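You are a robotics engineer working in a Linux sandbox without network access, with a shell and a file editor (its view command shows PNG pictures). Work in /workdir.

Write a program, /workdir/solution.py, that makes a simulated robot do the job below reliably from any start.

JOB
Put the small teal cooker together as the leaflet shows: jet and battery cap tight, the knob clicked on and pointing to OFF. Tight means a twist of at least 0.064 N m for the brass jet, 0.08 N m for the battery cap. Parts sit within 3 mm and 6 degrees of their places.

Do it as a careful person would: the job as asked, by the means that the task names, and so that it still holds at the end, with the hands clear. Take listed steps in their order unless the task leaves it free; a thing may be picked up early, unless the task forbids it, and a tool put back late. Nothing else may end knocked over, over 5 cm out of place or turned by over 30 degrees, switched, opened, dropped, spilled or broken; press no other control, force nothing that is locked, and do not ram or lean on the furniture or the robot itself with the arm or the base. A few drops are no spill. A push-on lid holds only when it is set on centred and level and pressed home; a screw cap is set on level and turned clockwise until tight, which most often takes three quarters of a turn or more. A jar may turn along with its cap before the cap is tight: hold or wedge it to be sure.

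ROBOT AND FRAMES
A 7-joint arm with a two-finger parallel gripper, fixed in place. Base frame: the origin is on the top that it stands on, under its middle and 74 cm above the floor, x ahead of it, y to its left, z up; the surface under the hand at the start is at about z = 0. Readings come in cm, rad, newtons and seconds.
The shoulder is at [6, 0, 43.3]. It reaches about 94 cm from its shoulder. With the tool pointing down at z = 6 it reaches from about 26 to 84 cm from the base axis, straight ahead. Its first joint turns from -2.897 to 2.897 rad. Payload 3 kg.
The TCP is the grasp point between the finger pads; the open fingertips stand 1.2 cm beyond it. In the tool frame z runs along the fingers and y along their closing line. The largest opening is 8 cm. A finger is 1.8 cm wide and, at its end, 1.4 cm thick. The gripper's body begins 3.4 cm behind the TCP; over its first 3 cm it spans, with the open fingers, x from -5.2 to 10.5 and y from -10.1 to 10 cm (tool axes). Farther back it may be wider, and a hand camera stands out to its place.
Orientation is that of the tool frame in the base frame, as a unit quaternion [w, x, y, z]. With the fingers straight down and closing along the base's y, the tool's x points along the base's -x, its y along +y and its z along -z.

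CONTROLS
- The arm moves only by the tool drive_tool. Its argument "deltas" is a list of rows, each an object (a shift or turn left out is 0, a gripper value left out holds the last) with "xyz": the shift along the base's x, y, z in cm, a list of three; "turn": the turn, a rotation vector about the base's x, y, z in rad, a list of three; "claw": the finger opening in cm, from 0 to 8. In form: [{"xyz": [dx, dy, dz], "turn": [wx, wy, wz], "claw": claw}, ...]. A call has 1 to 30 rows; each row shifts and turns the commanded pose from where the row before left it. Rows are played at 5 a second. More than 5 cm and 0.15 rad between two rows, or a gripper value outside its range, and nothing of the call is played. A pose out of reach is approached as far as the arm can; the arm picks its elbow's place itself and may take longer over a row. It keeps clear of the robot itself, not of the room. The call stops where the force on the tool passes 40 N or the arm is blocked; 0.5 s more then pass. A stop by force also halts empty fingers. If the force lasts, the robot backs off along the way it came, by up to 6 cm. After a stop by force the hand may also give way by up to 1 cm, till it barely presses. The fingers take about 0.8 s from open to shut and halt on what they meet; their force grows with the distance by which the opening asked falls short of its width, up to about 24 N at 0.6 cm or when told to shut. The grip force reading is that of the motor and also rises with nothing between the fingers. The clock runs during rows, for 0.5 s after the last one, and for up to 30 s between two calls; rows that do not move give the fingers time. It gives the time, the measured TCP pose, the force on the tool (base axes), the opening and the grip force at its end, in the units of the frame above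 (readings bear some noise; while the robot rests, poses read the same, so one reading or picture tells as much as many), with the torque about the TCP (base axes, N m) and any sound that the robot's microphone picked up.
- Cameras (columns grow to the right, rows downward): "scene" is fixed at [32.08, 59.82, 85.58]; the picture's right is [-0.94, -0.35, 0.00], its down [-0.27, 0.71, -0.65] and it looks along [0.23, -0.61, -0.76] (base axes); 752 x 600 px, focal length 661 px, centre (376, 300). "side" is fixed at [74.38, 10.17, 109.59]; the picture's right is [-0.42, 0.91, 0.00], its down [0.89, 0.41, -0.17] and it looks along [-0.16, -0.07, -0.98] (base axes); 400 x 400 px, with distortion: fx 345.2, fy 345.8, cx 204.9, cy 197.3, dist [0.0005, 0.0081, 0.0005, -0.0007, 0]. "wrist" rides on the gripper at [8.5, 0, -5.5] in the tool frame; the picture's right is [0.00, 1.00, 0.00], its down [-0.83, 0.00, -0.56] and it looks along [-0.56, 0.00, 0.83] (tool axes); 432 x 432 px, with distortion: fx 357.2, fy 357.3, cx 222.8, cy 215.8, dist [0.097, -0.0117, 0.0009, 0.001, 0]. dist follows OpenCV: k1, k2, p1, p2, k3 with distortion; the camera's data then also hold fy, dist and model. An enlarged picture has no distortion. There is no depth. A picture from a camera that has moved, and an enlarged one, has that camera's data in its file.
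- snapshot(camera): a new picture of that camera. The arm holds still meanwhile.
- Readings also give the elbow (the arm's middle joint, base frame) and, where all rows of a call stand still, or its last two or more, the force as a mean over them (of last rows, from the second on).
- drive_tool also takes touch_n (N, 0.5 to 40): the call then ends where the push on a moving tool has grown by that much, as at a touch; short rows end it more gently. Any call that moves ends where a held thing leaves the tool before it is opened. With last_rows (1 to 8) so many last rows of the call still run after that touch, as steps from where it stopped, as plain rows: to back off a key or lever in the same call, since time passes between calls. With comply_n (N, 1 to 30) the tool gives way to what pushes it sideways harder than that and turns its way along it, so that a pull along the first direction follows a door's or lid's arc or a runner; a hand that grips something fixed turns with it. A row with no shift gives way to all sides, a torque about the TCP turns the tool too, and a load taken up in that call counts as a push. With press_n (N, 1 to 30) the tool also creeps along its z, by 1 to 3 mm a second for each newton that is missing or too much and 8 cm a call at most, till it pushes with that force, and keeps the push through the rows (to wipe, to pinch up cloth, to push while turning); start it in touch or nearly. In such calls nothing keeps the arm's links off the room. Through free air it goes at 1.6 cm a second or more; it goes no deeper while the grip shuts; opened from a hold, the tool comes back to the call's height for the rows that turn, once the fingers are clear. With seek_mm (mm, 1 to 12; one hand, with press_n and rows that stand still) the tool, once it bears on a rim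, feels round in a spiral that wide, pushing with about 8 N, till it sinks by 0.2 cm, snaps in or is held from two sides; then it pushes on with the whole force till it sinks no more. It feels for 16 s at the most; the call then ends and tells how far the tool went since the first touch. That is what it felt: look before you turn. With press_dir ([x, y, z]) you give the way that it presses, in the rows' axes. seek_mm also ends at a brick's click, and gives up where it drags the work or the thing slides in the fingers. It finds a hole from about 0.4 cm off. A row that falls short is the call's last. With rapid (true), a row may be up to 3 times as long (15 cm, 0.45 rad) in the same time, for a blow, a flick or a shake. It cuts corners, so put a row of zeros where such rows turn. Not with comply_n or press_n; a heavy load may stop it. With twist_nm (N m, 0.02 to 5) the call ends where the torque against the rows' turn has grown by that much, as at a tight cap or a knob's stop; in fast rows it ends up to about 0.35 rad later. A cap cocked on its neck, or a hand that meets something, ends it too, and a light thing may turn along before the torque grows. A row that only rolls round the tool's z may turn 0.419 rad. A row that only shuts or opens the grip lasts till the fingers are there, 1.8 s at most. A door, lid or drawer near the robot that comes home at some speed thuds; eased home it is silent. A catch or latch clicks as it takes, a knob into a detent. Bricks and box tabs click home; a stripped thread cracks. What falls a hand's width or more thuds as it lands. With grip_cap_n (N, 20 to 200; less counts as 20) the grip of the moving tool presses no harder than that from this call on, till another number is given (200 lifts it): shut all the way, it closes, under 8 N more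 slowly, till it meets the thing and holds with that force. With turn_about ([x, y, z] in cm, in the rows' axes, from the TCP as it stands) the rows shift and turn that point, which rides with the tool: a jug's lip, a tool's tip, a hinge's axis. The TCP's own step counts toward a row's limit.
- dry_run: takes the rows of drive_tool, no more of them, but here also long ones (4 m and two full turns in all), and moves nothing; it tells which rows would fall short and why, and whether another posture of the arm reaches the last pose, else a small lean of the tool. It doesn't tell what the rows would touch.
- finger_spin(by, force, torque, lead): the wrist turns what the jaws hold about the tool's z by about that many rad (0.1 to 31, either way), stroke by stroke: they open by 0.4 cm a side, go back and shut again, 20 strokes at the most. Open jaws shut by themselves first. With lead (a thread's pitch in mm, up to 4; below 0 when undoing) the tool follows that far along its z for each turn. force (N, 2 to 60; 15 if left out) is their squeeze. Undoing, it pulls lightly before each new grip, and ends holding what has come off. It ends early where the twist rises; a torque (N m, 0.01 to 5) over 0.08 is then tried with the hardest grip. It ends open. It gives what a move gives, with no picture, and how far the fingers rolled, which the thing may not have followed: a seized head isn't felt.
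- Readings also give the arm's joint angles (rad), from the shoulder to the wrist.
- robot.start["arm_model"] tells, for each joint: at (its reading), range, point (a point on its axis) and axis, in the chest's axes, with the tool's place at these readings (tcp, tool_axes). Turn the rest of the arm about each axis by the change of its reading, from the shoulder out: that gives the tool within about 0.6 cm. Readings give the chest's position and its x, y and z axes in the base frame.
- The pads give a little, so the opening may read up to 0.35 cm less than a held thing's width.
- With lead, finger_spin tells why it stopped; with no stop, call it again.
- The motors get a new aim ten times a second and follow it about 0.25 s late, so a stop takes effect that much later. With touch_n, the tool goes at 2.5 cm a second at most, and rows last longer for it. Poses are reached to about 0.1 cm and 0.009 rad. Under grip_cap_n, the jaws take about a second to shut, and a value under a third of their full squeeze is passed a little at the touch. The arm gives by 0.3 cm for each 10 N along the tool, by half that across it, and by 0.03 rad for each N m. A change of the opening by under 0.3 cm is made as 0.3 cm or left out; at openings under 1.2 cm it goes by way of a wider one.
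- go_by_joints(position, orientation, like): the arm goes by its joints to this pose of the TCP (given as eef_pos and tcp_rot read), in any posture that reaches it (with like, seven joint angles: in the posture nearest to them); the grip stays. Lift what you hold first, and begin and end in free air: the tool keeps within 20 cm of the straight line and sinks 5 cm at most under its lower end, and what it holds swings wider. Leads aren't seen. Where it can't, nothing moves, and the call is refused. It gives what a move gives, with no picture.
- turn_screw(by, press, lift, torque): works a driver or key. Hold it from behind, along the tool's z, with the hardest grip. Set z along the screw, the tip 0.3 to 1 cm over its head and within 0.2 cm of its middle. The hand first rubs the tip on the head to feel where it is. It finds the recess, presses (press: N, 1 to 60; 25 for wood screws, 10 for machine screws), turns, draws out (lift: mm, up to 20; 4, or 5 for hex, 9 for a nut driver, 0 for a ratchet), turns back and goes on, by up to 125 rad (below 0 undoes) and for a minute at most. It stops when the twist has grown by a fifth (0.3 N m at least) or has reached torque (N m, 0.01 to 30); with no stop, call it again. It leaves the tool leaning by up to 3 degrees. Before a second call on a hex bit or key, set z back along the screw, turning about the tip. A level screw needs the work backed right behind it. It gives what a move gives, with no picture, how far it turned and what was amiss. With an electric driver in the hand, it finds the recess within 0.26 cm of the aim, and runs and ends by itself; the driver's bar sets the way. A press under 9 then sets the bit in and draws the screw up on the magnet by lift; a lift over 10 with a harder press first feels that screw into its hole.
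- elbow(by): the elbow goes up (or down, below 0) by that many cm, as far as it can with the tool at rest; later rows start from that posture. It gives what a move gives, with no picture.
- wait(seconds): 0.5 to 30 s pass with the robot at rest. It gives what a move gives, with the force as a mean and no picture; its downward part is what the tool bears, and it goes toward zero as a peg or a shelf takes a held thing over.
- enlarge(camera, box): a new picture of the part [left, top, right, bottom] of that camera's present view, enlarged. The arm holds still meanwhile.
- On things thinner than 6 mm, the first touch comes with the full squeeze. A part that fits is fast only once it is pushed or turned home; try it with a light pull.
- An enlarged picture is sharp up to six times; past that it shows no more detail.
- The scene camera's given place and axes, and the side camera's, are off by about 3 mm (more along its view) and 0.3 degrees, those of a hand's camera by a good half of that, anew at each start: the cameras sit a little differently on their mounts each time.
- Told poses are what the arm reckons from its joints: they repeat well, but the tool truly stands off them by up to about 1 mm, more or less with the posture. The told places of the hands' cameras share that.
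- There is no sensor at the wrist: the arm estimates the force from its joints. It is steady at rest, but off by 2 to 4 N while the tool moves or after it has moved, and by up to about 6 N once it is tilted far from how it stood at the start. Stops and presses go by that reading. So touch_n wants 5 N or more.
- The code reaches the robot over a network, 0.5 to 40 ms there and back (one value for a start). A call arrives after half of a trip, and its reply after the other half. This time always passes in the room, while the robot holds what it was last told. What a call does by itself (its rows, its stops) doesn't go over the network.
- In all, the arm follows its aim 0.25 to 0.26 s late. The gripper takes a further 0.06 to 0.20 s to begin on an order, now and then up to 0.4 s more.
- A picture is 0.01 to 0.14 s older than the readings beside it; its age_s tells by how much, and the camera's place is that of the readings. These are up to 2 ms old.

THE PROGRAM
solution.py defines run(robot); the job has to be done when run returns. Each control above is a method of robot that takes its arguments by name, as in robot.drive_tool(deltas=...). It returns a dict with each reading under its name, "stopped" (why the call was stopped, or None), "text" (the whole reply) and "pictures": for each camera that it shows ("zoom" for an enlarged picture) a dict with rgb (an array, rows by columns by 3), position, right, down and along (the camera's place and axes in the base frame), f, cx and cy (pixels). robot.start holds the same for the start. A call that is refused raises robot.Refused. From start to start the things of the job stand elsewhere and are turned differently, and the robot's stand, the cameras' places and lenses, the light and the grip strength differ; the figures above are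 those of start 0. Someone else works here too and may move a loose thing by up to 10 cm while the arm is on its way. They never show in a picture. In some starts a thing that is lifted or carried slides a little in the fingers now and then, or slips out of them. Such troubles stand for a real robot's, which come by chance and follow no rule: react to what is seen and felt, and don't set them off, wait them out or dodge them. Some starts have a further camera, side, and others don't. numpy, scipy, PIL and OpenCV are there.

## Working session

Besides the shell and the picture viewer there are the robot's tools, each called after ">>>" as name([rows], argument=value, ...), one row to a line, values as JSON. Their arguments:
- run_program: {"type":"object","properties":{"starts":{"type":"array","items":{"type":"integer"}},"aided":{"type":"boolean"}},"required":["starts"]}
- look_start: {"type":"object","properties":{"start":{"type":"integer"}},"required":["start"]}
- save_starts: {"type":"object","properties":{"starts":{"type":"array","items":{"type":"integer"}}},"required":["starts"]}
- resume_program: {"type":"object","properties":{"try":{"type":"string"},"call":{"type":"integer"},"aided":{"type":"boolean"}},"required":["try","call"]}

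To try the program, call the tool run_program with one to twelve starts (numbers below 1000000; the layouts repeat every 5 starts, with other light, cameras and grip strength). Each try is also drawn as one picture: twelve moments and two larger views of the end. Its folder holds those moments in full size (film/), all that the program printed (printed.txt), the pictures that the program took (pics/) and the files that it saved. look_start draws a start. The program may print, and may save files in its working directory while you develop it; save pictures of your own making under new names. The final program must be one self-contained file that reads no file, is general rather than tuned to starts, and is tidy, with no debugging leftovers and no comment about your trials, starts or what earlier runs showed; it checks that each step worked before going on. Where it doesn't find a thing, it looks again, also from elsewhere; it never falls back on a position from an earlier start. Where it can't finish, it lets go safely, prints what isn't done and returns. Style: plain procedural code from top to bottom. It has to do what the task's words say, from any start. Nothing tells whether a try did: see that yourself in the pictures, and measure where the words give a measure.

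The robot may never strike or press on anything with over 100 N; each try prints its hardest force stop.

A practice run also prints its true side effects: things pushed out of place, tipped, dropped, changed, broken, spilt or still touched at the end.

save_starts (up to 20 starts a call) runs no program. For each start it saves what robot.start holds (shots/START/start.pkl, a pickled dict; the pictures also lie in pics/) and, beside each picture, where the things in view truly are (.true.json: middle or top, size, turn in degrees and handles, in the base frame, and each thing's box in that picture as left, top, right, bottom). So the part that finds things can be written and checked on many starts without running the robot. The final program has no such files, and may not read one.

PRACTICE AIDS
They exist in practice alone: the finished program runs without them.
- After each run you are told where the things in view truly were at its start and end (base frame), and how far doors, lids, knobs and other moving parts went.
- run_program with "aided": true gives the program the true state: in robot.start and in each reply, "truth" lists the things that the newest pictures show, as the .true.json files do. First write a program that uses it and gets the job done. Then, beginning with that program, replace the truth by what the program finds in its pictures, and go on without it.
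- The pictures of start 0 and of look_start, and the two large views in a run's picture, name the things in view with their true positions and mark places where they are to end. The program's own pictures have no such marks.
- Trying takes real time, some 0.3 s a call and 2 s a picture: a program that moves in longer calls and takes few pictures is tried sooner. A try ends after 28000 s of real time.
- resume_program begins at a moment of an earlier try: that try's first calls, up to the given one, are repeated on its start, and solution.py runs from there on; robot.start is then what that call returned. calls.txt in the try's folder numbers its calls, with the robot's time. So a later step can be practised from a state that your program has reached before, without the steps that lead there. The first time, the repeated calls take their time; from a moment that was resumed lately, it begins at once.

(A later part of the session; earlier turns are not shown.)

```bash
cd /workdir && cat src/a_head.py src/b_shapes.py src/c_arm.py
```

```text
"""Put the small gas cooker together in the order of its leaflet.

Lengths are in cm. A pose is a 4 x 4 matrix in the base frame. The frame of a part lies in the middle of its
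underside. The cooker's frame lies on the table under the burner, with y towards the cooker's back.
"""
from types import SimpleNamespace

import cv2
import numpy as np
from scipy.ndimage import maximum_filter
from scipy.optimize import least_squares
from scipy.spatial.transform import Rotation


class Setback(Exception):
    """A move or a look did not turn out as planned; the step may be tried anew."""


class NoWay(Setback):
    """None of the poses that would do can be reached without meeting something."""


# ---------------------------------------------------------------------------------------------- poses

def shift(x=0.0, y=0.0, z=0.0):
    pose = np.eye(4)
    pose[:3, 3] = x, y, z
    return pose


def turn(x=0.0, y=0.0, z=0.0):
    """A turn by a rotation vector given in degrees."""
    pose = np.eye(4)
    pose[:3, :3] = Rotation.from_rotvec([x, y, z], degrees=True).as_matrix()
    return pose


def offsets(steps):
    """Poses for rows of three shifts and a rotation vector in degrees."""
    steps = np.atleast_2d(steps)
    poses = np.tile(np.eye(4), (len(steps), 1, 1))
    poses[:, :3, :3] = Rotation.from_rotvec(steps[:, 3:], degrees=True).as_matrix()
    poses[:, :3, 3] = steps[:, :3]
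    return poses


def place_of(pose):
    return pose[:3, 3]


def heading(pose):
    return np.degrees(np.arctan2(pose[1, 0], pose[0, 0]))


def tilt(pose):
    return np.degrees(np.arccos(np.clip(pose[..., 2, 2], -1, 1)))


def level(pose):
    return shift(*place_of(pose)) @ turn(z=heading(pose))


def is_upright(pose):
    return tilt(pose) < 6


def lies_on_side(pose):
    return abs(tilt(pose) - 90) < 50


def rotation_between(first, second):
    return Rotation.from_matrix(second[:3, :3] @ first[:3, :3].T).as_rotvec()


def apart(first, second):
    """The distance between two poses as seen from above."""
    return np.linalg.norm(first[:2, 3] - second[:2, 3])


def is_near(first, second, distance, angle):
    """Whether two poses differ by less than a distance and an angle in degrees."""
    return (np.linalg.norm(place_of(first - second)) < distance
            and np.degrees(np.linalg.norm(rotation_between(first, second))) < angle)


def moved(pose, points):
    return points @ np.swapaxes(pose[..., :3, :3], -1, -2) + pose[..., None, :3, 3]


def tool_axes(yaw, lean=0.0):
    """Fingers down, the camera's side towards yaw, the fingertips swung to that side by lean."""
    return turn(z=yaw) @ turn(x=180) @ turn(y=lean)


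def lattice(*axes):
    return np.stack(np.meshgrid(*axes, indexing='ij'), -1).reshape(-1, len(axes))


def box_distance(pose, low, high, points):
    """The distance of points from a box, below 0 inside it."""
    local = moved(np.linalg.inv(pose), points)
    beyond = np.maximum(np.array(low) - local, local - np.array(high))
    return np.linalg.norm(np.maximum(beyond, 0), axis=-1) + np.minimum(beyond.max(-1), 0)


# ---------------------------------------------------------------------------------------------- shapes

BOARD, DECK = 1.0, 6.2
BURNER, VALVE, IGNITER = (0.0, 0.0), (7.0, -13.8), (-7.0, -13.8)


def outline(corners):
    """The sides of a closed polygon."""
    return list(zip(corners, corners[1:] + corners[:1]))


def ring_points(radius, z, count):
    angles = np.arange(count) * 2 * np.pi / count
    return np.column_stack([radius * np.cos(angles), radius * np.sin(angles), np.full(count, z)])


def circle(x, y, radius, z):
    return outline(list(ring_points(radius, z, 10) + [x, y, 0]))


def rectangle(x0, x1, half_width, z):
    return outline([(x0, -half_width, z), (x1, -half_width, z), (x1, half_width, z), (x0, half_width, z)])


def repeated(lines, count):
    """Lines repeated evenly round the z axis."""
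    return [moved(turn(z=360 * k / count), np.array(line, float)) for k in range(count) for line in lines]


def make_shape(profile, faint=(), lines=(), faint_lines=(), boxes=(), period=0):
    """A thing turned from a profile of (radius, height) corners, with straight edges and boxes added.

    Each corner gives a round edge, and each outer wall gives points for its silhouette. Faint corners, given by
    their numbers, the walls under them and faint lines count only where the thing lies on its side. It looks the
    same again after a turn by period degrees; 0 stands for any turn.
    """
    edges = []
    for number, ((radius, z), (next_radius, next_z)) in enumerate(outline(profile)):
        if radius > 0:
            points = ring_points(radius, z, int(24 + 16 * min(radius, 4)))
            edges += [(point, np.cross([0, 0, 1], point), 'round', number in faint) for point in points]
        if next_z > z + 0.9 and abs(next_radius - radius) < 0.1:
            edges += [(point, (0, 0, 1), 'wall', number + 1 in faint)
                      for height in np.arange(z + 0.15, next_z - 0.1, 0.15)
                      for point in ring_points(radius, height, 40)]
    for number, (start, end) in enumerate(np.array([*lines, *faint_lines], float)):
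        along = np.linspace(0.12, 0.88, int(3 + 4 * min(np.linalg.norm(end - start), 3)))
        edges += [(start + share * (end - start), end - start, 'straight', number >= len(lines)) for share in along]
    points, tangents, kinds, is_faint = map(np.array, zip(*edges))
    section = np.zeros((500, 600), np.uint8)
    cv2.fillPoly(section, [np.round(np.array(profile) * 50).astype(np.int32)], 1)
    return SimpleNamespace(points=points, tangents=tangents / np.linalg.norm(tangents, axis=1, keepdims=True),
                           is_straight=kinds == 'straight', is_wall=kinds == 'wall', is_faint=is_faint,
                           boxes=boxes, period=period,
                           section=cv2.erode(section, np.ones((3, 3), np.uint8)),
                           bore=np.min(profile, 0)[0], radius=np.max(profile, 0)[0], shoulder=np.max(profile, 0)[1],
                           height=points[:, 2].max())


SHAPES = {
    'jet': make_shape(
        [(0, 0), (0.7, 0), (0.7, 1.3), (0.59, 1.3), (0.35, 1.7), (0, 1.7)], faint=(1, 2), period=60,
        lines=repeated([((-0.4, 0.7, z), (0.4, 0.7, z)) for z in (0, 1.3)], 6),
        faint_lines=repeated([((0.81, 0, 0), (0.81, 0, 1.3)), ((0.59, 0, 1.3), (0.35, 0, 1.7))], 6)),
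    'mixing tube': make_shape(
        [(1.28, 0), (2.15, 0), (2.15, 0.39), (1.7, 0.39), (1.7, 4.04), (1.55, 4.2), (1.28, 4.2)], period=90,
        lines=repeated([((1.62, y, 0.94), (1.62, y, 2.46)) for y in (-0.56, 0.56)], 4)),
    'air collar': make_shape([(1.78, 0), (2.12, 0), (2.12, 1.4), (1.87, 1.4), (1.78, 1.29)]),
    'spill dish': make_shape(
        [(2.45, 0), (5.5, 0), (5.5, 0.68), (7.3, 0.68), (7.3, 1.6), (7.05, 1.6), (7.05, 0.95), (5.27, 0.95),
         (5.27, 0.3), (2.72, 0.3), (2.72, 1.6), (2.44, 1.6)], faint=(6, 8, 9)),
    'burner cup': make_shape(
        [(1.8, 0), (2.17, 0), (2.17, 1.02), (2.9, 1.02), (2.9, 2.08), (2.6, 2.08), (2.48, 1.96), (2.48, 1.33),
         (1.09, 1.33), (1.09, 1.02), (1.8, 1.02)], faint=(9,)),
    'flame ring': make_shape([(1.9, 0), (2.4, 0), (2.4, 0.6), (2.9, 0.6), (2.9, 1.7), (2.0, 1.7), (1.9, 1.58)]),
    'burner disc': make_shape([(0, 0), (1.8, 0), (1.8, 0.6), (2.79, 0.6), (2.79, 1.18), (0, 1.45)]),
    'battery': make_shape(
        [(0, 0), (0.7, 0), (0.7, 1.2), (0.7, 3.36), (0.7, 4.8), (0.65, 4.86), (0.26, 4.86), (0.26, 5.0), (0, 5.0)],
        faint=(1, 2, 6)),
    'battery cap': make_shape(
        [(1.11, 0), (1.45, 0), (1.46, 2.62), (1.42, 2.74), (0, 2.8), (0, 2.4), (1.11, 2.4)], faint=(2,)),
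    'dial ring': make_shape([(0.88, 0), (2.6, 0), (2.6, 0.7), (2.45, 0.87), (0.88, 0.87)]),
    'knob': make_shape(
        [(0, 0), (2.1, 0), (2.1, 1.25), (0, 1.25)], period=360, boxes=[((-2, -0.6, 1.2), (2, 0.6, 2.6))],
        lines=rectangle(0.3, 1.79, 0.14, 2.71) + [((-1.9, y, 1.25), (1.9, y, 1.25)) for y in (-0.65, 0.65)]),
    'pot rest': make_shape(
        [(8.5, 0), (9.4, 0), (9.4, 1.0), (8.5, 1.0)], period=90, lines=repeated(rectangle(4.2, 9.4, 0.28, 6.6), 4),
        boxes=np.sort(repeated([((4.2, -0.25, 5.6), (9.4, 0.25, 6.5)), ((8.5, -0.25, 1), (9.4, 0.25, 6.5))], 4), 1)),
    'boss': make_shape(
        [(0, 0), (8, 0), (8, 2.2), (5.59, 2.2), (5.59, 0.01), (1.18, 0.01), (1.18, 0.86), (1.05, 1.0), (0.3, 1.0),
         (0.3, 1.57), (0.2, 1.7), (0, 1.7)], faint=(1, 2)),
    'stem': make_shape([(0, 0), (0.8, 0), (0.8, 0.8), (0.7, 0.9), (0.34, 0.9), (0.34, 1.98), (0.25, 2.1), (0, 2.1)]),
    'battery tube': make_shape([(0.79, 0), (1.05, 0), (1.05, 1.6), (0.86, 1.6), (0.79, 1.48)], faint=(0,)),
    'cooker': make_shape(
        [(5.59, 4), (8, 4), (8, DECK), (5.59, DECK)], faint=(0, 1, 2), period=360,
        boxes=[((-12.4, -17.4, 0), (12.4, 11.4, 3.9)), ((-12.4, -17.4, 0), (12.4, -6, 6.1)),
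               ((-12.4, 6, 0), (12.4, 11.4, 6.1)), ((-12.4, -6, 0), (-6, 6, 6.1)), ((6, -6, 0), (12.4, 6, 6.1))],
        lines=outline([(-12.5, -17.5, DECK), (12.5, -17.5, DECK), (12.5, 11.5, DECK), (-12.5, 11.5, DECK)]) * 3
        + circle(*VALVE, 0.75, 7.05) + circle(*IGNITER, 1.06, 7.8)),
}

TOP_FACES = {
    'jet': (0.47, 1.5, 'golden'), 'mixing tube': (1.45, 4.2, 'light'), 'air collar': (2.0, 1.4, 'golden'),
    'spill dish': (6.0, 0.95, 'light'), 'burner cup': (1.8, 1.35, 'light'), 'flame ring': (2.45, 1.7, 'golden'),
    'burner disc': (1.5, 1.3, 'dark'), 'battery': (0.45, 4.9, 'grey'), 'battery cap': (0.8, 2.7, 'dark'),
    'dial ring': (1.7, 0.9, 'grey'), 'knob': (1.7, 1.28, 'dark'), 'pot rest': (8.95, 1.0, 'dark'),
}
BATTERY_BAND = (0.3, 4.1, 'golden')

FEATURES = {'boss': shift(*BURNER, 4.0), 'stem': shift(*VALVE, DECK), 'battery tube': shift(*IGNITER, DECK)}


PLAY = 1.2


def make_part(site, guide, entry, seat, width, tips, release=None, end=None, offset=0.0, has_flats=False, pitch=0.0,
              torque=0.0, leans=(0, 15, 28, 40), least_lean=-5):
    """How a part is held and where it goes.

    guide is the thing that it is centred on. Its underside meets that thing at the height entry, may be let go
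    below release, comes to rest at seat, and lies at end once it is screwed or pressed home. The jaws hold it
    over width, offset from its middle, with the fingertips at one of the heights tips above its underside.
    Standing, it is taken at one of the tool's leans; after a fall, any lean down to least_lean will do.
    """
    return SimpleNamespace(site=site, guide=guide, entry=entry, seat=seat, release=release or seat + 0.3,
                           end=end or seat, width=width, tips=tips, offset=offset, has_flats=has_flats, pitch=pitch,
                           torque=torque, leans=leans, least_lean=least_lean)


PARTS = {
    'jet': make_part(BURNER, 'boss', 5.7, 5.4, 1.45, (0.22, 0.68), release=5.55, end=5.0, has_flats=True, pitch=1.0,
                     torque=0.064),
    'mixing tube': make_part(BURNER, 'boss', 5.0, 4.0, 3.4, (2.0, 2.8), leans=(0, 15, 28)),
    'air collar': make_part(BURNER, 'mixing tube', 8.2, 4.38, 4.22, (0.2, 0.65), leans=(0, 15, 28, 35)),
    'spill dish': make_part(BURNER, 'mixing tube', 6.2, 5.5, 5.45, (0.5,)),
    'burner cup': make_part(BURNER, 'mixing tube', 8.2, 7.2, 5.75, (0.5,)),
    'flame ring': make_part(BURNER, 'burner cup', 9.3, 8.7, 5.77, (0.72,)),
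    'burner disc': make_part(BURNER, 'flame ring', 10.4, 9.8, 5.5, (0.3,), release=10.25),
    'battery': make_part(IGNITER, 'battery tube', 7.8, 4.0, 1.35, (1.6, 2.3, 3.2), release=6.9,
                         leans=(0, 28, 52, 60, 66), least_lean=-50),
    'battery cap': make_part(IGNITER, 'battery tube', 7.8, 7.17, 2.83, (0.8, 1.5), end=6.6, pitch=2.0, torque=0.08),
    'dial ring': make_part(VALVE, 'stem', 7.1, 6.2, 5.13, (0.12,), leans=(0, 15, 28, 40, 48)),
    'knob': make_part(VALVE, 'stem', 8.3, 7.3, 4.2, (0.2,), end=7.2, leans=(0, 15, 28, 40, 48)),
    'pot rest': make_part(BURNER, 'spill dish', 6.8, 6.2, 0.6, (5.1,), offset=5.2, has_flats=True),
}


# ---------------------------------------------------------------------------------------------- the arm

STIFFNESS = 22  # N for each cm by which the tool is held off its commanded pose


def forward(arm, joints):
    """The tool's poses for rows of joint angles, with a point on each joint's axis and its direction."""
    chain = np.tile(np.eye(4), (len(joints), 1, 1))
    points, axes = [], []
    for point, axis, angles in zip(arm.points, arm.axes, np.degrees(joints - arm.at).T):
        points.append(moved(chain, point[None])[:, 0])
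        axes.append(chain[:, :3, :3] @ axis)
        chain = chain @ shift(*point) @ offsets(np.outer(angles, np.r_[0, 0, 0, axis])) @ shift(*-point)
    return chain @ arm.tool, np.stack(points, 1), np.stack(axes, 1)


def solve(arm, poses):
    """Joint angles with the elbow up for tool poses, and how far they stay from their ends (-1: out of reach)."""
    poses = np.asarray(poses)
    wrists = poses[:, :3, 3] - 20 * poses[:, :3, 2] - arm.points[0]
    joints = np.tile([0, 0.3, 0, 2.0, 0, 1.0, 0], (len(poses), 1))
    joints[:, 0] = np.arctan2(wrists[:, 1], wrists[:, 0])
    middle = (arm.low[6] + arm.high[6]) / 2
    roll = joints[:, 0] - np.arctan2(-poses[:, 0, 1], poses[:, 1, 1])
    joints[:, 6] = (roll - middle + np.pi) % (2 * np.pi) + middle - np.pi
    for _ in range(40):
        reached, points, axes = forward(arm, joints)
        turns = Rotation.from_matrix(poses[:, :3, :3] @ np.swapaxes(reached[:, :3, :3], 1, 2)).as_rotvec()
        errors = np.hstack([(poses - reached)[:, :3, 3] / 30, turns])
        slopes = np.concatenate([np.cross(axes, reached[:, None, :3, 3] - points) / 30, axes], 2)
        slopes[:, 2] = 0
        damped = np.swapaxes(slopes, 1, 2) @ slopes + 1e-4 * np.eye(6)
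        steps = (slopes @ np.linalg.solve(damped, errors[..., None]))[..., 0]
        joints = np.clip(joints + steps / np.maximum(1, np.abs(steps).max(1, keepdims=True) / 0.4), arm.low, arm.high)
    margins = np.minimum(joints - arm.low, arm.high - joints).min(1)
    return joints, np.where(np.linalg.norm(errors, axis=1) < 0.003, margins, -1)


def strain(arm, poses):
    """A cost for poses near the joints' ends or with the wrist stretched straight; infinite out of reach."""
    joints, margins = solve(arm, poses)
    cost = 5 * np.maximum(0, 0.3 - margins) + 5 * np.maximum(0, 0.35 - joints[:, 5]) + 0.1 * np.abs(joints[:, 4])
    return np.where(margins > 0.05, cost + 0.08 * np.abs(joints[:, 6]), np.inf)


BODY_BALLS = np.vstack([
    lattice([-1.4, 0, 1.4], np.arange(-6, 7), [-4.2], [0.8]),
    lattice([-0.8, 0.8], np.linspace(-9.4, 9.4, 20), [-4.3], [0.8]),
    lattice([-1.5, 1.5], np.arange(-6, 7, 2), [-6.2], [1.7]),
    lattice([0], [-8.2, 8.2], [-6.2], [2.1]),
    lattice([0], np.linspace(-7.2, 7.2, 7), [-8.2], [3.2]),
    lattice([-4.4, -3], [-1, 1], [-5.2, -7, -8.5], [1]),
    lattice([0], [0], [-14, -19, -24], [5.5]),
    [(8.8, 0, -7, 2.3), (5, 0, -8.5, 1.2)]])


def hand_balls(job, opening):
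    """Balls (x, y, z, radius) in the tool's frame that fill the hand's body, its fingers and what they hold."""
    sides = np.array([-1, 1])
    balls = [BODY_BALLS, lattice([0], sides * (opening / 2 + 0.7), [0.4, -0.8], [0.9]),
             lattice([0], sides * (opening / 2 + 1.4), [-2.4], [1.3])]
    if job.held:
        shape = SHAPES[job.held]
        rims = np.vstack([ring_points(shape.radius, z, 24) for z in (0, shape.shoulder)])
        balls.append(np.pad(moved(job.grip, rims), ((0, 0), (0, 1))))
    return np.vstack(balls)


def shape_distance(shape, pose, points):
    """The distance of points from a thing, taken as a plain ring with its boxes."""
    local = moved(np.linalg.inv(pose), points)
    radii = np.hypot(local[..., 0], local[..., 1])
    outside = np.maximum(radii - shape.radius, shape.bore - radii)
    above = np.maximum(local[..., 2] - shape.shoulder, -local[..., 2])
    ring = np.hypot(outside.clip(min=0), above.clip(min=0)) + np.maximum(outside, above).clip(max=0)
    return np.min([ring, *(box_distance(np.eye(4), *box, local) for box in shape.boxes)], 0)


def clearance(job, tools, opening, work=()):
    """For each tool pose, the least distance between the hand and the known things.

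    The fingers and what they hold may come near the things that are named as the work.
    """
    balls = hand_balls(job, opening)
    centres = moved(np.asarray(tools), balls[:, :3])
    gaps = {name: shape_distance(SHAPES[name], pose, centres) for name, pose in job.things.items()
            if name not in (job.held, 'cooker', 'boss')}
    gaps.update({name: box_distance(*box, centres) for name, box in job.boxes.items()})
    from_axis = np.linalg.norm((centres - job.arm.points[0])[..., :2], axis=-1)
    gaps['column'] = np.maximum(from_axis - 10.5, 10 - centres[..., 2])
    for name in set(work) & set(gaps):
        gaps[name][..., len(BODY_BALLS):] = np.inf
    return (np.min(list(gaps.values()), 0) - balls[:, 3]).min(-1)


def take_in(job, reply, aim=None):
    """Note a reply's readings. Raises a Setback where the held part has left the fingers.

    Rows count from the commanded pose, job.aim, which the arm meets with a small random error.
    """
    w, x, y, z = reply['tcp_rot']
    job.tool = shift(*reply['eef_pos'])
    job.tool[:3, :3] = Rotation.from_quat([x, y, z, w]).as_matrix()
    job.joints, job.opening = np.array(reply['joint angles']), reply['opening']
    job.push = reply['contact_force'][2]
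    job.snaps += sum('snap' in text for text in reply['text'].splitlines() if text.startswith('heard'))
    is_kept = aim is not None and not reply['stopped'] and is_near(aim, job.tool, 0.15, 1)
    job.aim = line(aim, job.tool, [0.25])[0] if is_kept else job.tool
    if job.held:
        name = job.held
        job.things[name] = job.tool @ job.grip
        if 'left the tool' in str(reply['stopped']) or job.opening < 0.6 * PARTS[name].width:
            job.held = None
            lose(job, name)
            raise Setback(f'the {name} slipped out of the fingers')
    return reply


def lose(job, name):
    """Forget a thing's pose, but keep it as the place to search first."""
    if name in job.things:
        job.last_seen[name] = job.things.pop(name)


def rows_along(start, path):
    return [{'xyz': (place_of(after) - place_of(before)).tolist(), 'turn': rotation_between(before, after).tolist()}
            for before, after in zip([start, *path], path)]


def follow(job, path, **options):
    """Drive the tool through a list of poses. Returns why it was stopped, or None."""
    for first in range(0, len(path), 30):
        poses = path[first:first + 30]
        stopped = take_in(job, job.robot.drive_tool(deltas=rows_along(job.aim, poses), **options), poses[-1])['stopped']
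        if stopped:
            return stopped
    return None


def line(start, goal, shares):
    """Poses at these shares of the straight way between two poses."""
    poses = offsets(np.outer(shares, np.r_[0, 0, 0, np.degrees(rotation_between(start, goal))])) @ start
    poses[:, :3, 3] = place_of(start) + np.outer(shares, place_of(goal) - place_of(start))
    return poses


def paced(job, path):
    """Those poses of a finely divided path that make rows with a gentle start and stop, slower with a load."""
    shifts = np.linalg.norm(np.diff(path[:, :3, 3], axis=0), axis=1)
    turns = Rotation.from_matrix(path[1:, :3, :3] @ np.swapaxes(path[:-1, :3, :3], 1, 2)).magnitude()
    effort = np.r_[0, np.cumsum(np.maximum(shifts / (2.5 if job.held else 4.0), turns / 0.12) + 1e-9)]
    speeds = np.minimum(np.arange(int(effort[-1]) + 3), np.arange(int(effort[-1]) + 3)[::-1])
    marks = np.cumsum(np.minimum(0.35 + 0.35 * speeds, 1))
    return path[np.minimum(np.searchsorted(effort, marks / marks[-1] * effort[-1]), len(path) - 1)]


def arrive(job, path):
    """Follow a path to its end, with one correction where the tool has come out beside it."""
    stopped = follow(job, path)
    if not stopped and not is_near(job.tool, path[-1], 0.4, 2) and is_near(job.tool, path[-1], 2, 5):
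        stopped = follow(job, path[-1:])
    if stopped:
        raise Setback(f'a move was stopped: {stopped}')
    if not is_near(job.tool, path[-1], 0.4, 2):
        raise Setback('the arm fell short of a pose')


def go_straight(job, goal):
    arrive(job, paced(job, line(job.tool, goal, np.linspace(0, 1, 300))))


def feel_towards(job, goal, step):
    """Move slowly in a straight line. Returns True where the tool met something on the way."""
    count = int(np.linalg.norm(place_of(goal - job.tool)) / step) + 1
    return bool(follow(job, line(job.tool, goal, np.arange(1, count + 1) / count), touch_n=9))


def way_to(job, goal):
    """A path to a pose, raised where and as far as it takes to pass over the known things.

    It follows the joints, but takes a held part along the straight line where the arm can.
    """
    shares = np.linspace(0, 1, 900)
    path = forward(job.arm, job.joints + np.outer(shares, solve(job.arm, [goal])[0][0] - job.joints))[0]
    path = path @ line(np.linalg.inv(path[0]) @ job.tool, np.linalg.inv(path[-1]) @ goal, shares)
    if job.held:
        straight = path.copy()
        straight[:, :3, 3] = line(job.tool, goal, shares)[:, :3, 3]
        is_in_reach = solve(job.arm, straight[45::90])[1].min() > 0.12
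        if is_in_reach and clearance(job, shift(z=25) @ straight[::45], 8).min() > 2:
            path = straight
    at_ends = clearance(job, path[[0, -1]], job.opening).min() - 0.2
    gone = np.r_[0, np.cumsum(np.linalg.norm(np.diff(path[:, :3, 3], axis=0), axis=1))]
    blocked = gone[::12][clearance(job, path[::12], job.opening) < min(1.5, at_ends)]
    beyond = np.maximum(blocked.min(initial=999) - gone, gone - blocked.max(initial=-999))
    best = (min(0.3, at_ends), None)
    for height in (0, 10, 12, 14, 16, 19, 23, 28, 34, 40):
        floor = np.maximum(path[:, 2, 3], height - (beyond - 3).clip(min=0))
        rise = line(path[0], shift(z=floor[0] - path[0, 2, 3]) @ path[0], shares)
        sink = line(shift(z=floor[-1] - goal[2, 3]) @ goal, goal, shares)
        raised = np.concatenate([rise, path, sink])
        raised[len(shares):-len(shares), 2, 3] = floor
        gap = clearance(job, raised[::12], job.opening).min()
        if gap >= min(1.5, at_ends):
            return paced(job, raised)
        if gap > best[0] + 0.05:
            best = (gap, paced(job, raised))
    return best[1]


def is_allowed(job, path):
    """Whether the robot finds a path within its reach and clear of itself."""
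    chosen = np.unique(np.linspace(len(path) - 1, 0, 26).astype(int))
    return 'would fall short' not in job.robot.dry_run(deltas=rows_along(job.aim, [path[k] for k in chosen]))


def restore_posture(job):
    """Bring the arm back to its elbow-up posture, with the tool at rest, where it has strayed far from it."""
    joints, margins = solve(job.arm, [job.tool])
    if margins[0] > 0.05 and np.abs(joints[0] - job.joints).max() > 0.6:
        swing = forward(job.arm, np.linspace(job.joints, joints[0], 20))[0]
        if clearance(job, swing, job.opening).min() > 2:
            x, y, z, w = Rotation.from_matrix(job.tool[:3, :3]).as_quat().tolist()
            try:
                take_in(job, job.robot.go_by_joints(position=place_of(job.tool).tolist(), orientation=[w, x, y, z],
                                                    like=joints[0].tolist()))
            except job.robot.Refused:
                pass


def travel_to_best(job, choices, costs):
    """Go to the first pose of the cheapest choice whose poses can all be reached. Returns that choice's number."""
    restore_posture(job)
    for number in np.argsort(costs)[:30]:
        path = way_to(job, choices[number][0]) if np.isfinite(costs[number]) else None
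        if path is not None and is_allowed(job, [*path[::-1][::len(path) // 20 + 1][::-1], *choices[number][1:]]):
            arrive(job, path)
            return number
    raise NoWay('there is no clear way to the pose that is needed')


def nudge(job, steps):
    """Shift the commanded pose by small steps, whether the tool can follow them or not."""
    take_in(job, job.robot.drive_tool(deltas=[{'xyz': np.array(step, float).tolist()} for step in steps]))


def feel_round(job):
    """Press down and feel round until the held part sinks; then take off what is left of the sideways push."""
    reply = take_in(job, job.robot.drive_tool(deltas=[{}] * 5, press_n=10, seek_mm=4, press_dir=[0, 0, -1]))
    sideways = np.multiply(reply['contact_force'], [1, 1, 0])
    if np.linalg.norm(sideways) > 6:
        nudge(job, [sideways / STIFFNESS])


def set_jaws(job, opening):
    take_in(job, job.robot.drive_tool(deltas=[{'claw': float(min(opening, 8))}, {}]), job.aim)
```

```bash
cd /workdir && cat src/d_vision.py
```

```text
# ---------------------------------------------------------------------------------------------- fitting shapes

RAY_STEPS = np.r_[np.geomspace(0.08, 3, 36), np.arange(3.3, 10, 0.3), np.geomspace(10, 30, 12)]


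def project(view, points):
    local = (points - place_of(view.pose)) @ view.pose[:3, :3]
    return local[..., :2] / np.maximum(local[..., 2:], 0.1) * view.f + view.centre


def sample(image, pixels):
    flat = pixels.reshape(-1, 2).astype(np.float32) - 0.5
    rows = np.resize(flat, (len(flat) // 1000 + 1, 1000, 2))
    values = cv2.remap(image, rows, None, cv2.INTER_LINEAR).reshape(len(rows) * 1000, -1)
    return values[:len(flat)].reshape(*pixels.shape[:-1], values.shape[1])


def edge_field(view, blur):
    """The picture's colour gradients as a structure tensor, scaled so that an edge reads alike at any blur."""
    if blur not in view.fields:
        image = cv2.GaussianBlur(np.sqrt(view.rgb.astype(np.float32) + 4), (0, 0), blur) * blur / 8
        gx, gy = cv2.Sobel(image, cv2.CV_32F, 1, 0), cv2.Sobel(image, cv2.CV_32F, 0, 1)
        view.fields[blur] = np.dstack([(gx * gx).sum(2), (gx * gy).sum(2), (gy * gy).sum(2)])
    return view.fields[blur]


def drawn_edges(view, poses, points, tangents):
    """Where edge points fall in the picture, and the edges' normals there."""
    pixels = project(view, moved(poses, points))
    along = project(view, moved(poses, points + 0.01 * tangents)) - pixels
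    along /= np.linalg.norm(along, axis=-1, keepdims=True) + 1e-9
    return pixels, np.stack([along[..., 1], -along[..., 0]], -1)


def contrasts(field, pixels, normals):
    """The picture's contrast across and along expected edges."""
    xx, xy, yy = np.moveaxis(sample(field, pixels), -1, 0)
    nx, ny = normals[..., 0], normals[..., 1]
    across = np.maximum(xx * nx * nx + 2 * xy * nx * ny + yy * ny * ny, 0)
    return np.sqrt(across), np.sqrt(np.maximum(xx + yy - across, 0))


def support(view, poses, points, tangents, blur):
    """For each pose, how well the picture bears out these edge points: about 0 for nothing, up to 1."""
    scores = []
    for batch in np.array_split(poses, len(poses) * len(points) // 200000 + 1):
        across, along = contrasts(edge_field(view, blur), *drawn_edges(view, batch, points, tangents))
        scores.append(((across - along) / (across + along + 0.25)).sum(-1) / max(len(points), 1))
    return np.concatenate(scores)


def inside(shape, pose, points):
    local = moved(np.linalg.inv(pose), points)
    column = (np.hypot(local[..., 0], local[..., 1]) * 50 + 0.5).astype(int)
    row = (local[..., 2] * 50 + 0.5).astype(int)
    rows, columns = shape.section.shape
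    hit = (local[..., 2] > 0) & (shape.section[np.clip(row, 0, rows - 1), np.minimum(column, columns - 1)] > 0)
    for low, high in shape.boxes:
        hit |= ((local > low) & (local < high)).all(-1)
    return hit


def in_sight(view, shape, pose, others=()):
    """Which of a shape's edge points the camera can see past the shape itself, the robot and other things."""
    points = moved(pose, shape.points)
    rays = place_of(view.pose) - points
    pixels = project(view, points)
    seen = ((pixels > 3) & (pixels < view.size - 3)).all(1) & (~shape.is_faint | lies_on_side(pose))
    outward, towards = shape.points[:, :2] @ [1, 1j], (rays @ pose[:3, :2]) @ [1, 1j]
    is_grazed = np.abs(np.abs(np.angle(towards / (outward + 1e-9))) - np.pi / 2) < np.pi / 40
    end_on = np.abs(((rays @ pose[:3, :3]) * shape.tangents).sum(1)) / np.linalg.norm(rays, axis=1)
    seen &= np.where(shape.is_wall, is_grazed & (end_on < 0.968), shape.is_straight | (end_on < 0.85))
    points, rays = points[seen, None], rays[seen, None]
    spots = points + np.minimum(RAY_STEPS / np.linalg.norm(rays, axis=2), 1)[..., None] * rays
    hidden = inside(shape, pose, spots)
    for other_shape, other_pose in others:
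        hidden |= inside(other_shape, other_pose, spots)
    for box_pose, low, high in view.screens:
        hidden |= box_distance(box_pose, low, high, spots) < 0
    seen[seen] = ~hidden.any(1)
    return seen


def pull_of_edges(view, pose, points, tangents, blur, width):
    """For each edge point: its pixel and normal, the gap to the picture's nearest edge, and that edge's weight."""
    across = np.linspace(-width, width, 25)
    pixels, normals = drawn_edges(view, pose, points, tangents)
    strength, sideways = contrasts(edge_field(view, blur), pixels[:, None] + across[:, None] * normals[:, None],
                                   normals[:, None])
    is_peak = (strength[:, 1:-1] > strength[:, :-2]) & (strength[:, 1:-1] >= strength[:, 2:])
    merit = is_peak * (np.maximum(strength - sideways, 0) / (strength + 0.25))[:, 1:-1]
    merit *= np.exp(-0.5 * (across[1:-1] / width) ** 2)
    gaps = across[1:-1][merit.argmax(1)]
    return pixels, normals, gaps, merit.max(1) / np.sqrt(1 + (3 * gaps / width) ** 2) / 4


def polish(views, shape, guess, reach, others, frame):
    """Draw a pose onto the nearest edges in the pictures; reach tells how far it may stray along a frame's axes."""
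    pose = guess
    axes = np.linalg.inv(guess) @ shift(*place_of(guess - frame)) @ frame
    nudge = np.array([0.01, 0.01, 0.01, 0.1, 0.1, 0.1])
    for blur, width in ((2, 6), (1.2, 3), (1.2, 2)):
        sights = [(view, in_sight(view, shape, pose, others)) for view in views]
        if min(seen.sum() for _, seen in sights) < 12:
            return pose, 0.0
        for _ in range(4):
            stray = np.linalg.inv(guess @ axes) @ pose @ axes
            rows = [np.diag(1 / reach)]
            values = [-np.r_[place_of(stray), np.degrees(rotation_between(np.eye(4), stray))] / reach]
            nudged = pose @ axes @ offsets(np.diag(nudge)) @ axes.T
            for view, seen in sights:
                points, tangents = shape.points[seen], shape.tangents[seen]
                pixels, normals, gaps, weights = pull_of_edges(view, pose, points, tangents, blur, width)
                slopes = ((project(view, moved(nudged, points)) - pixels) * normals).sum(-1).T / nudge
                rows.append(slopes * weights[:, None])
                values.append(gaps * weights)
            step = np.linalg.lstsq(np.vstack(rows), np.concatenate(values), rcond=None)[0]
            pose = pose @ axes @ offsets(step)[0] @ axes.T
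    scores = [support(view, pose[None], shape.points[seen], shape.tangents[seen], 1.2) for view, seen in sights]
    return pose, np.mean(scores)


def best_turn(view, shape, pose, others):
    """The turn about its own axis at which a shape's straight edges fit best."""
    best = (-np.inf, pose)
    for angle in np.arange(-shape.period / 2, shape.period / 2, 15):
        seen = shape.is_straight & in_sight(view, shape, pose @ turn(z=angle + 7.5), others)
        poses = pose @ offsets(lattice([0], [0], [0], [0], [0], angle + np.arange(0, 15, 1.5)))
        scores = support(view, poses, shape.points[seen], shape.tangents[seen], 2) * seen.sum() / (seen.sum() + 10)
        best = max(best, (scores.max(), poses[scores.argmax()]), key=lambda pair: pair[0])
    return best[1]


def turn_by_windows(view, pose):
    """The mixing tube's pose, turned so that its four windows fall on the dark stretches of its wall."""
    wall = ring_points(1.7, 1.7, 360)
    rays = moved(np.linalg.inv(pose), place_of(view.pose)[None]) - wall
    facing = np.flatnonzero((rays * wall)[:, :2].sum(1) > 0.12 * np.linalg.norm(rays, axis=1))
    if len(facing) < 60:
        return pose
    shades = np.log(sample(view.rgb, project(view, moved(pose, wall[facing]))).sum(1) + 10.0)
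    angles = np.arange(-45, 45)
    is_window = np.abs((facing - angles[:, None] + 45) % 90 - 45) < 19.5
    return pose @ turn(z=angles[np.argmin(is_window @ (shades - shades.mean()))])


def fit(view, name, guess, reach, others=(), frame=None):
    """The pose at which a shape fits the picture best, and its score.

    reach gives the search's range along (cm) and about (degrees) the axes of a frame, else of the guess itself.
    """
    shape, reach = SHAPES[name], np.maximum(np.array(reach, float), 1e-3)
    any_turn = shape.period > 0 and reach[5] >= shape.period / 2
    seen = in_sight(view, shape, guess, others) & ~(shape.is_straight & any_turn)
    if seen.sum() < 12:
        return guess, 0.0
    pixel = np.linalg.norm(place_of(guess) - place_of(view.pose)) / view.f
    blur = 3 if shape.radius / pixel > 30 else 2
    step = 1.6 * blur * pixel * np.r_[1, 1, 1.3, np.full(3, 75 / max(shape.radius, shape.height))]
    counts = (reach / step + 0.3).astype(int) * [1, 1, 1, reach[3] > 7, reach[4] > 7, not any_turn]
    steps = lattice(*[np.arange(-count, count + 1) * size for count, size in zip(counts, step)])
    frame = guess if frame is None else frame
    poses = frame @ offsets(steps) @ np.linalg.inv(frame) @ guess
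    few = np.flatnonzero(seen)[::seen.sum() // 120 + 1]
    scores = support(view, poses, shape.points[few], shape.tangents[few], blur)
    peaks = np.flatnonzero(scores == maximum_filter(scores.reshape(2 * counts + 1), 3).ravel())
    results = []
    for index in peaks[np.argsort(-scores[peaks])][:3]:
        pose = poses[index]
        if any_turn:
            pose = turn_by_windows(view, pose) if name == 'mixing tube' else best_turn(view, shape, pose, others)
        results.append(polish([view], shape, pose, reach, others, frame))
    return max(results, key=lambda result: result[1])
```

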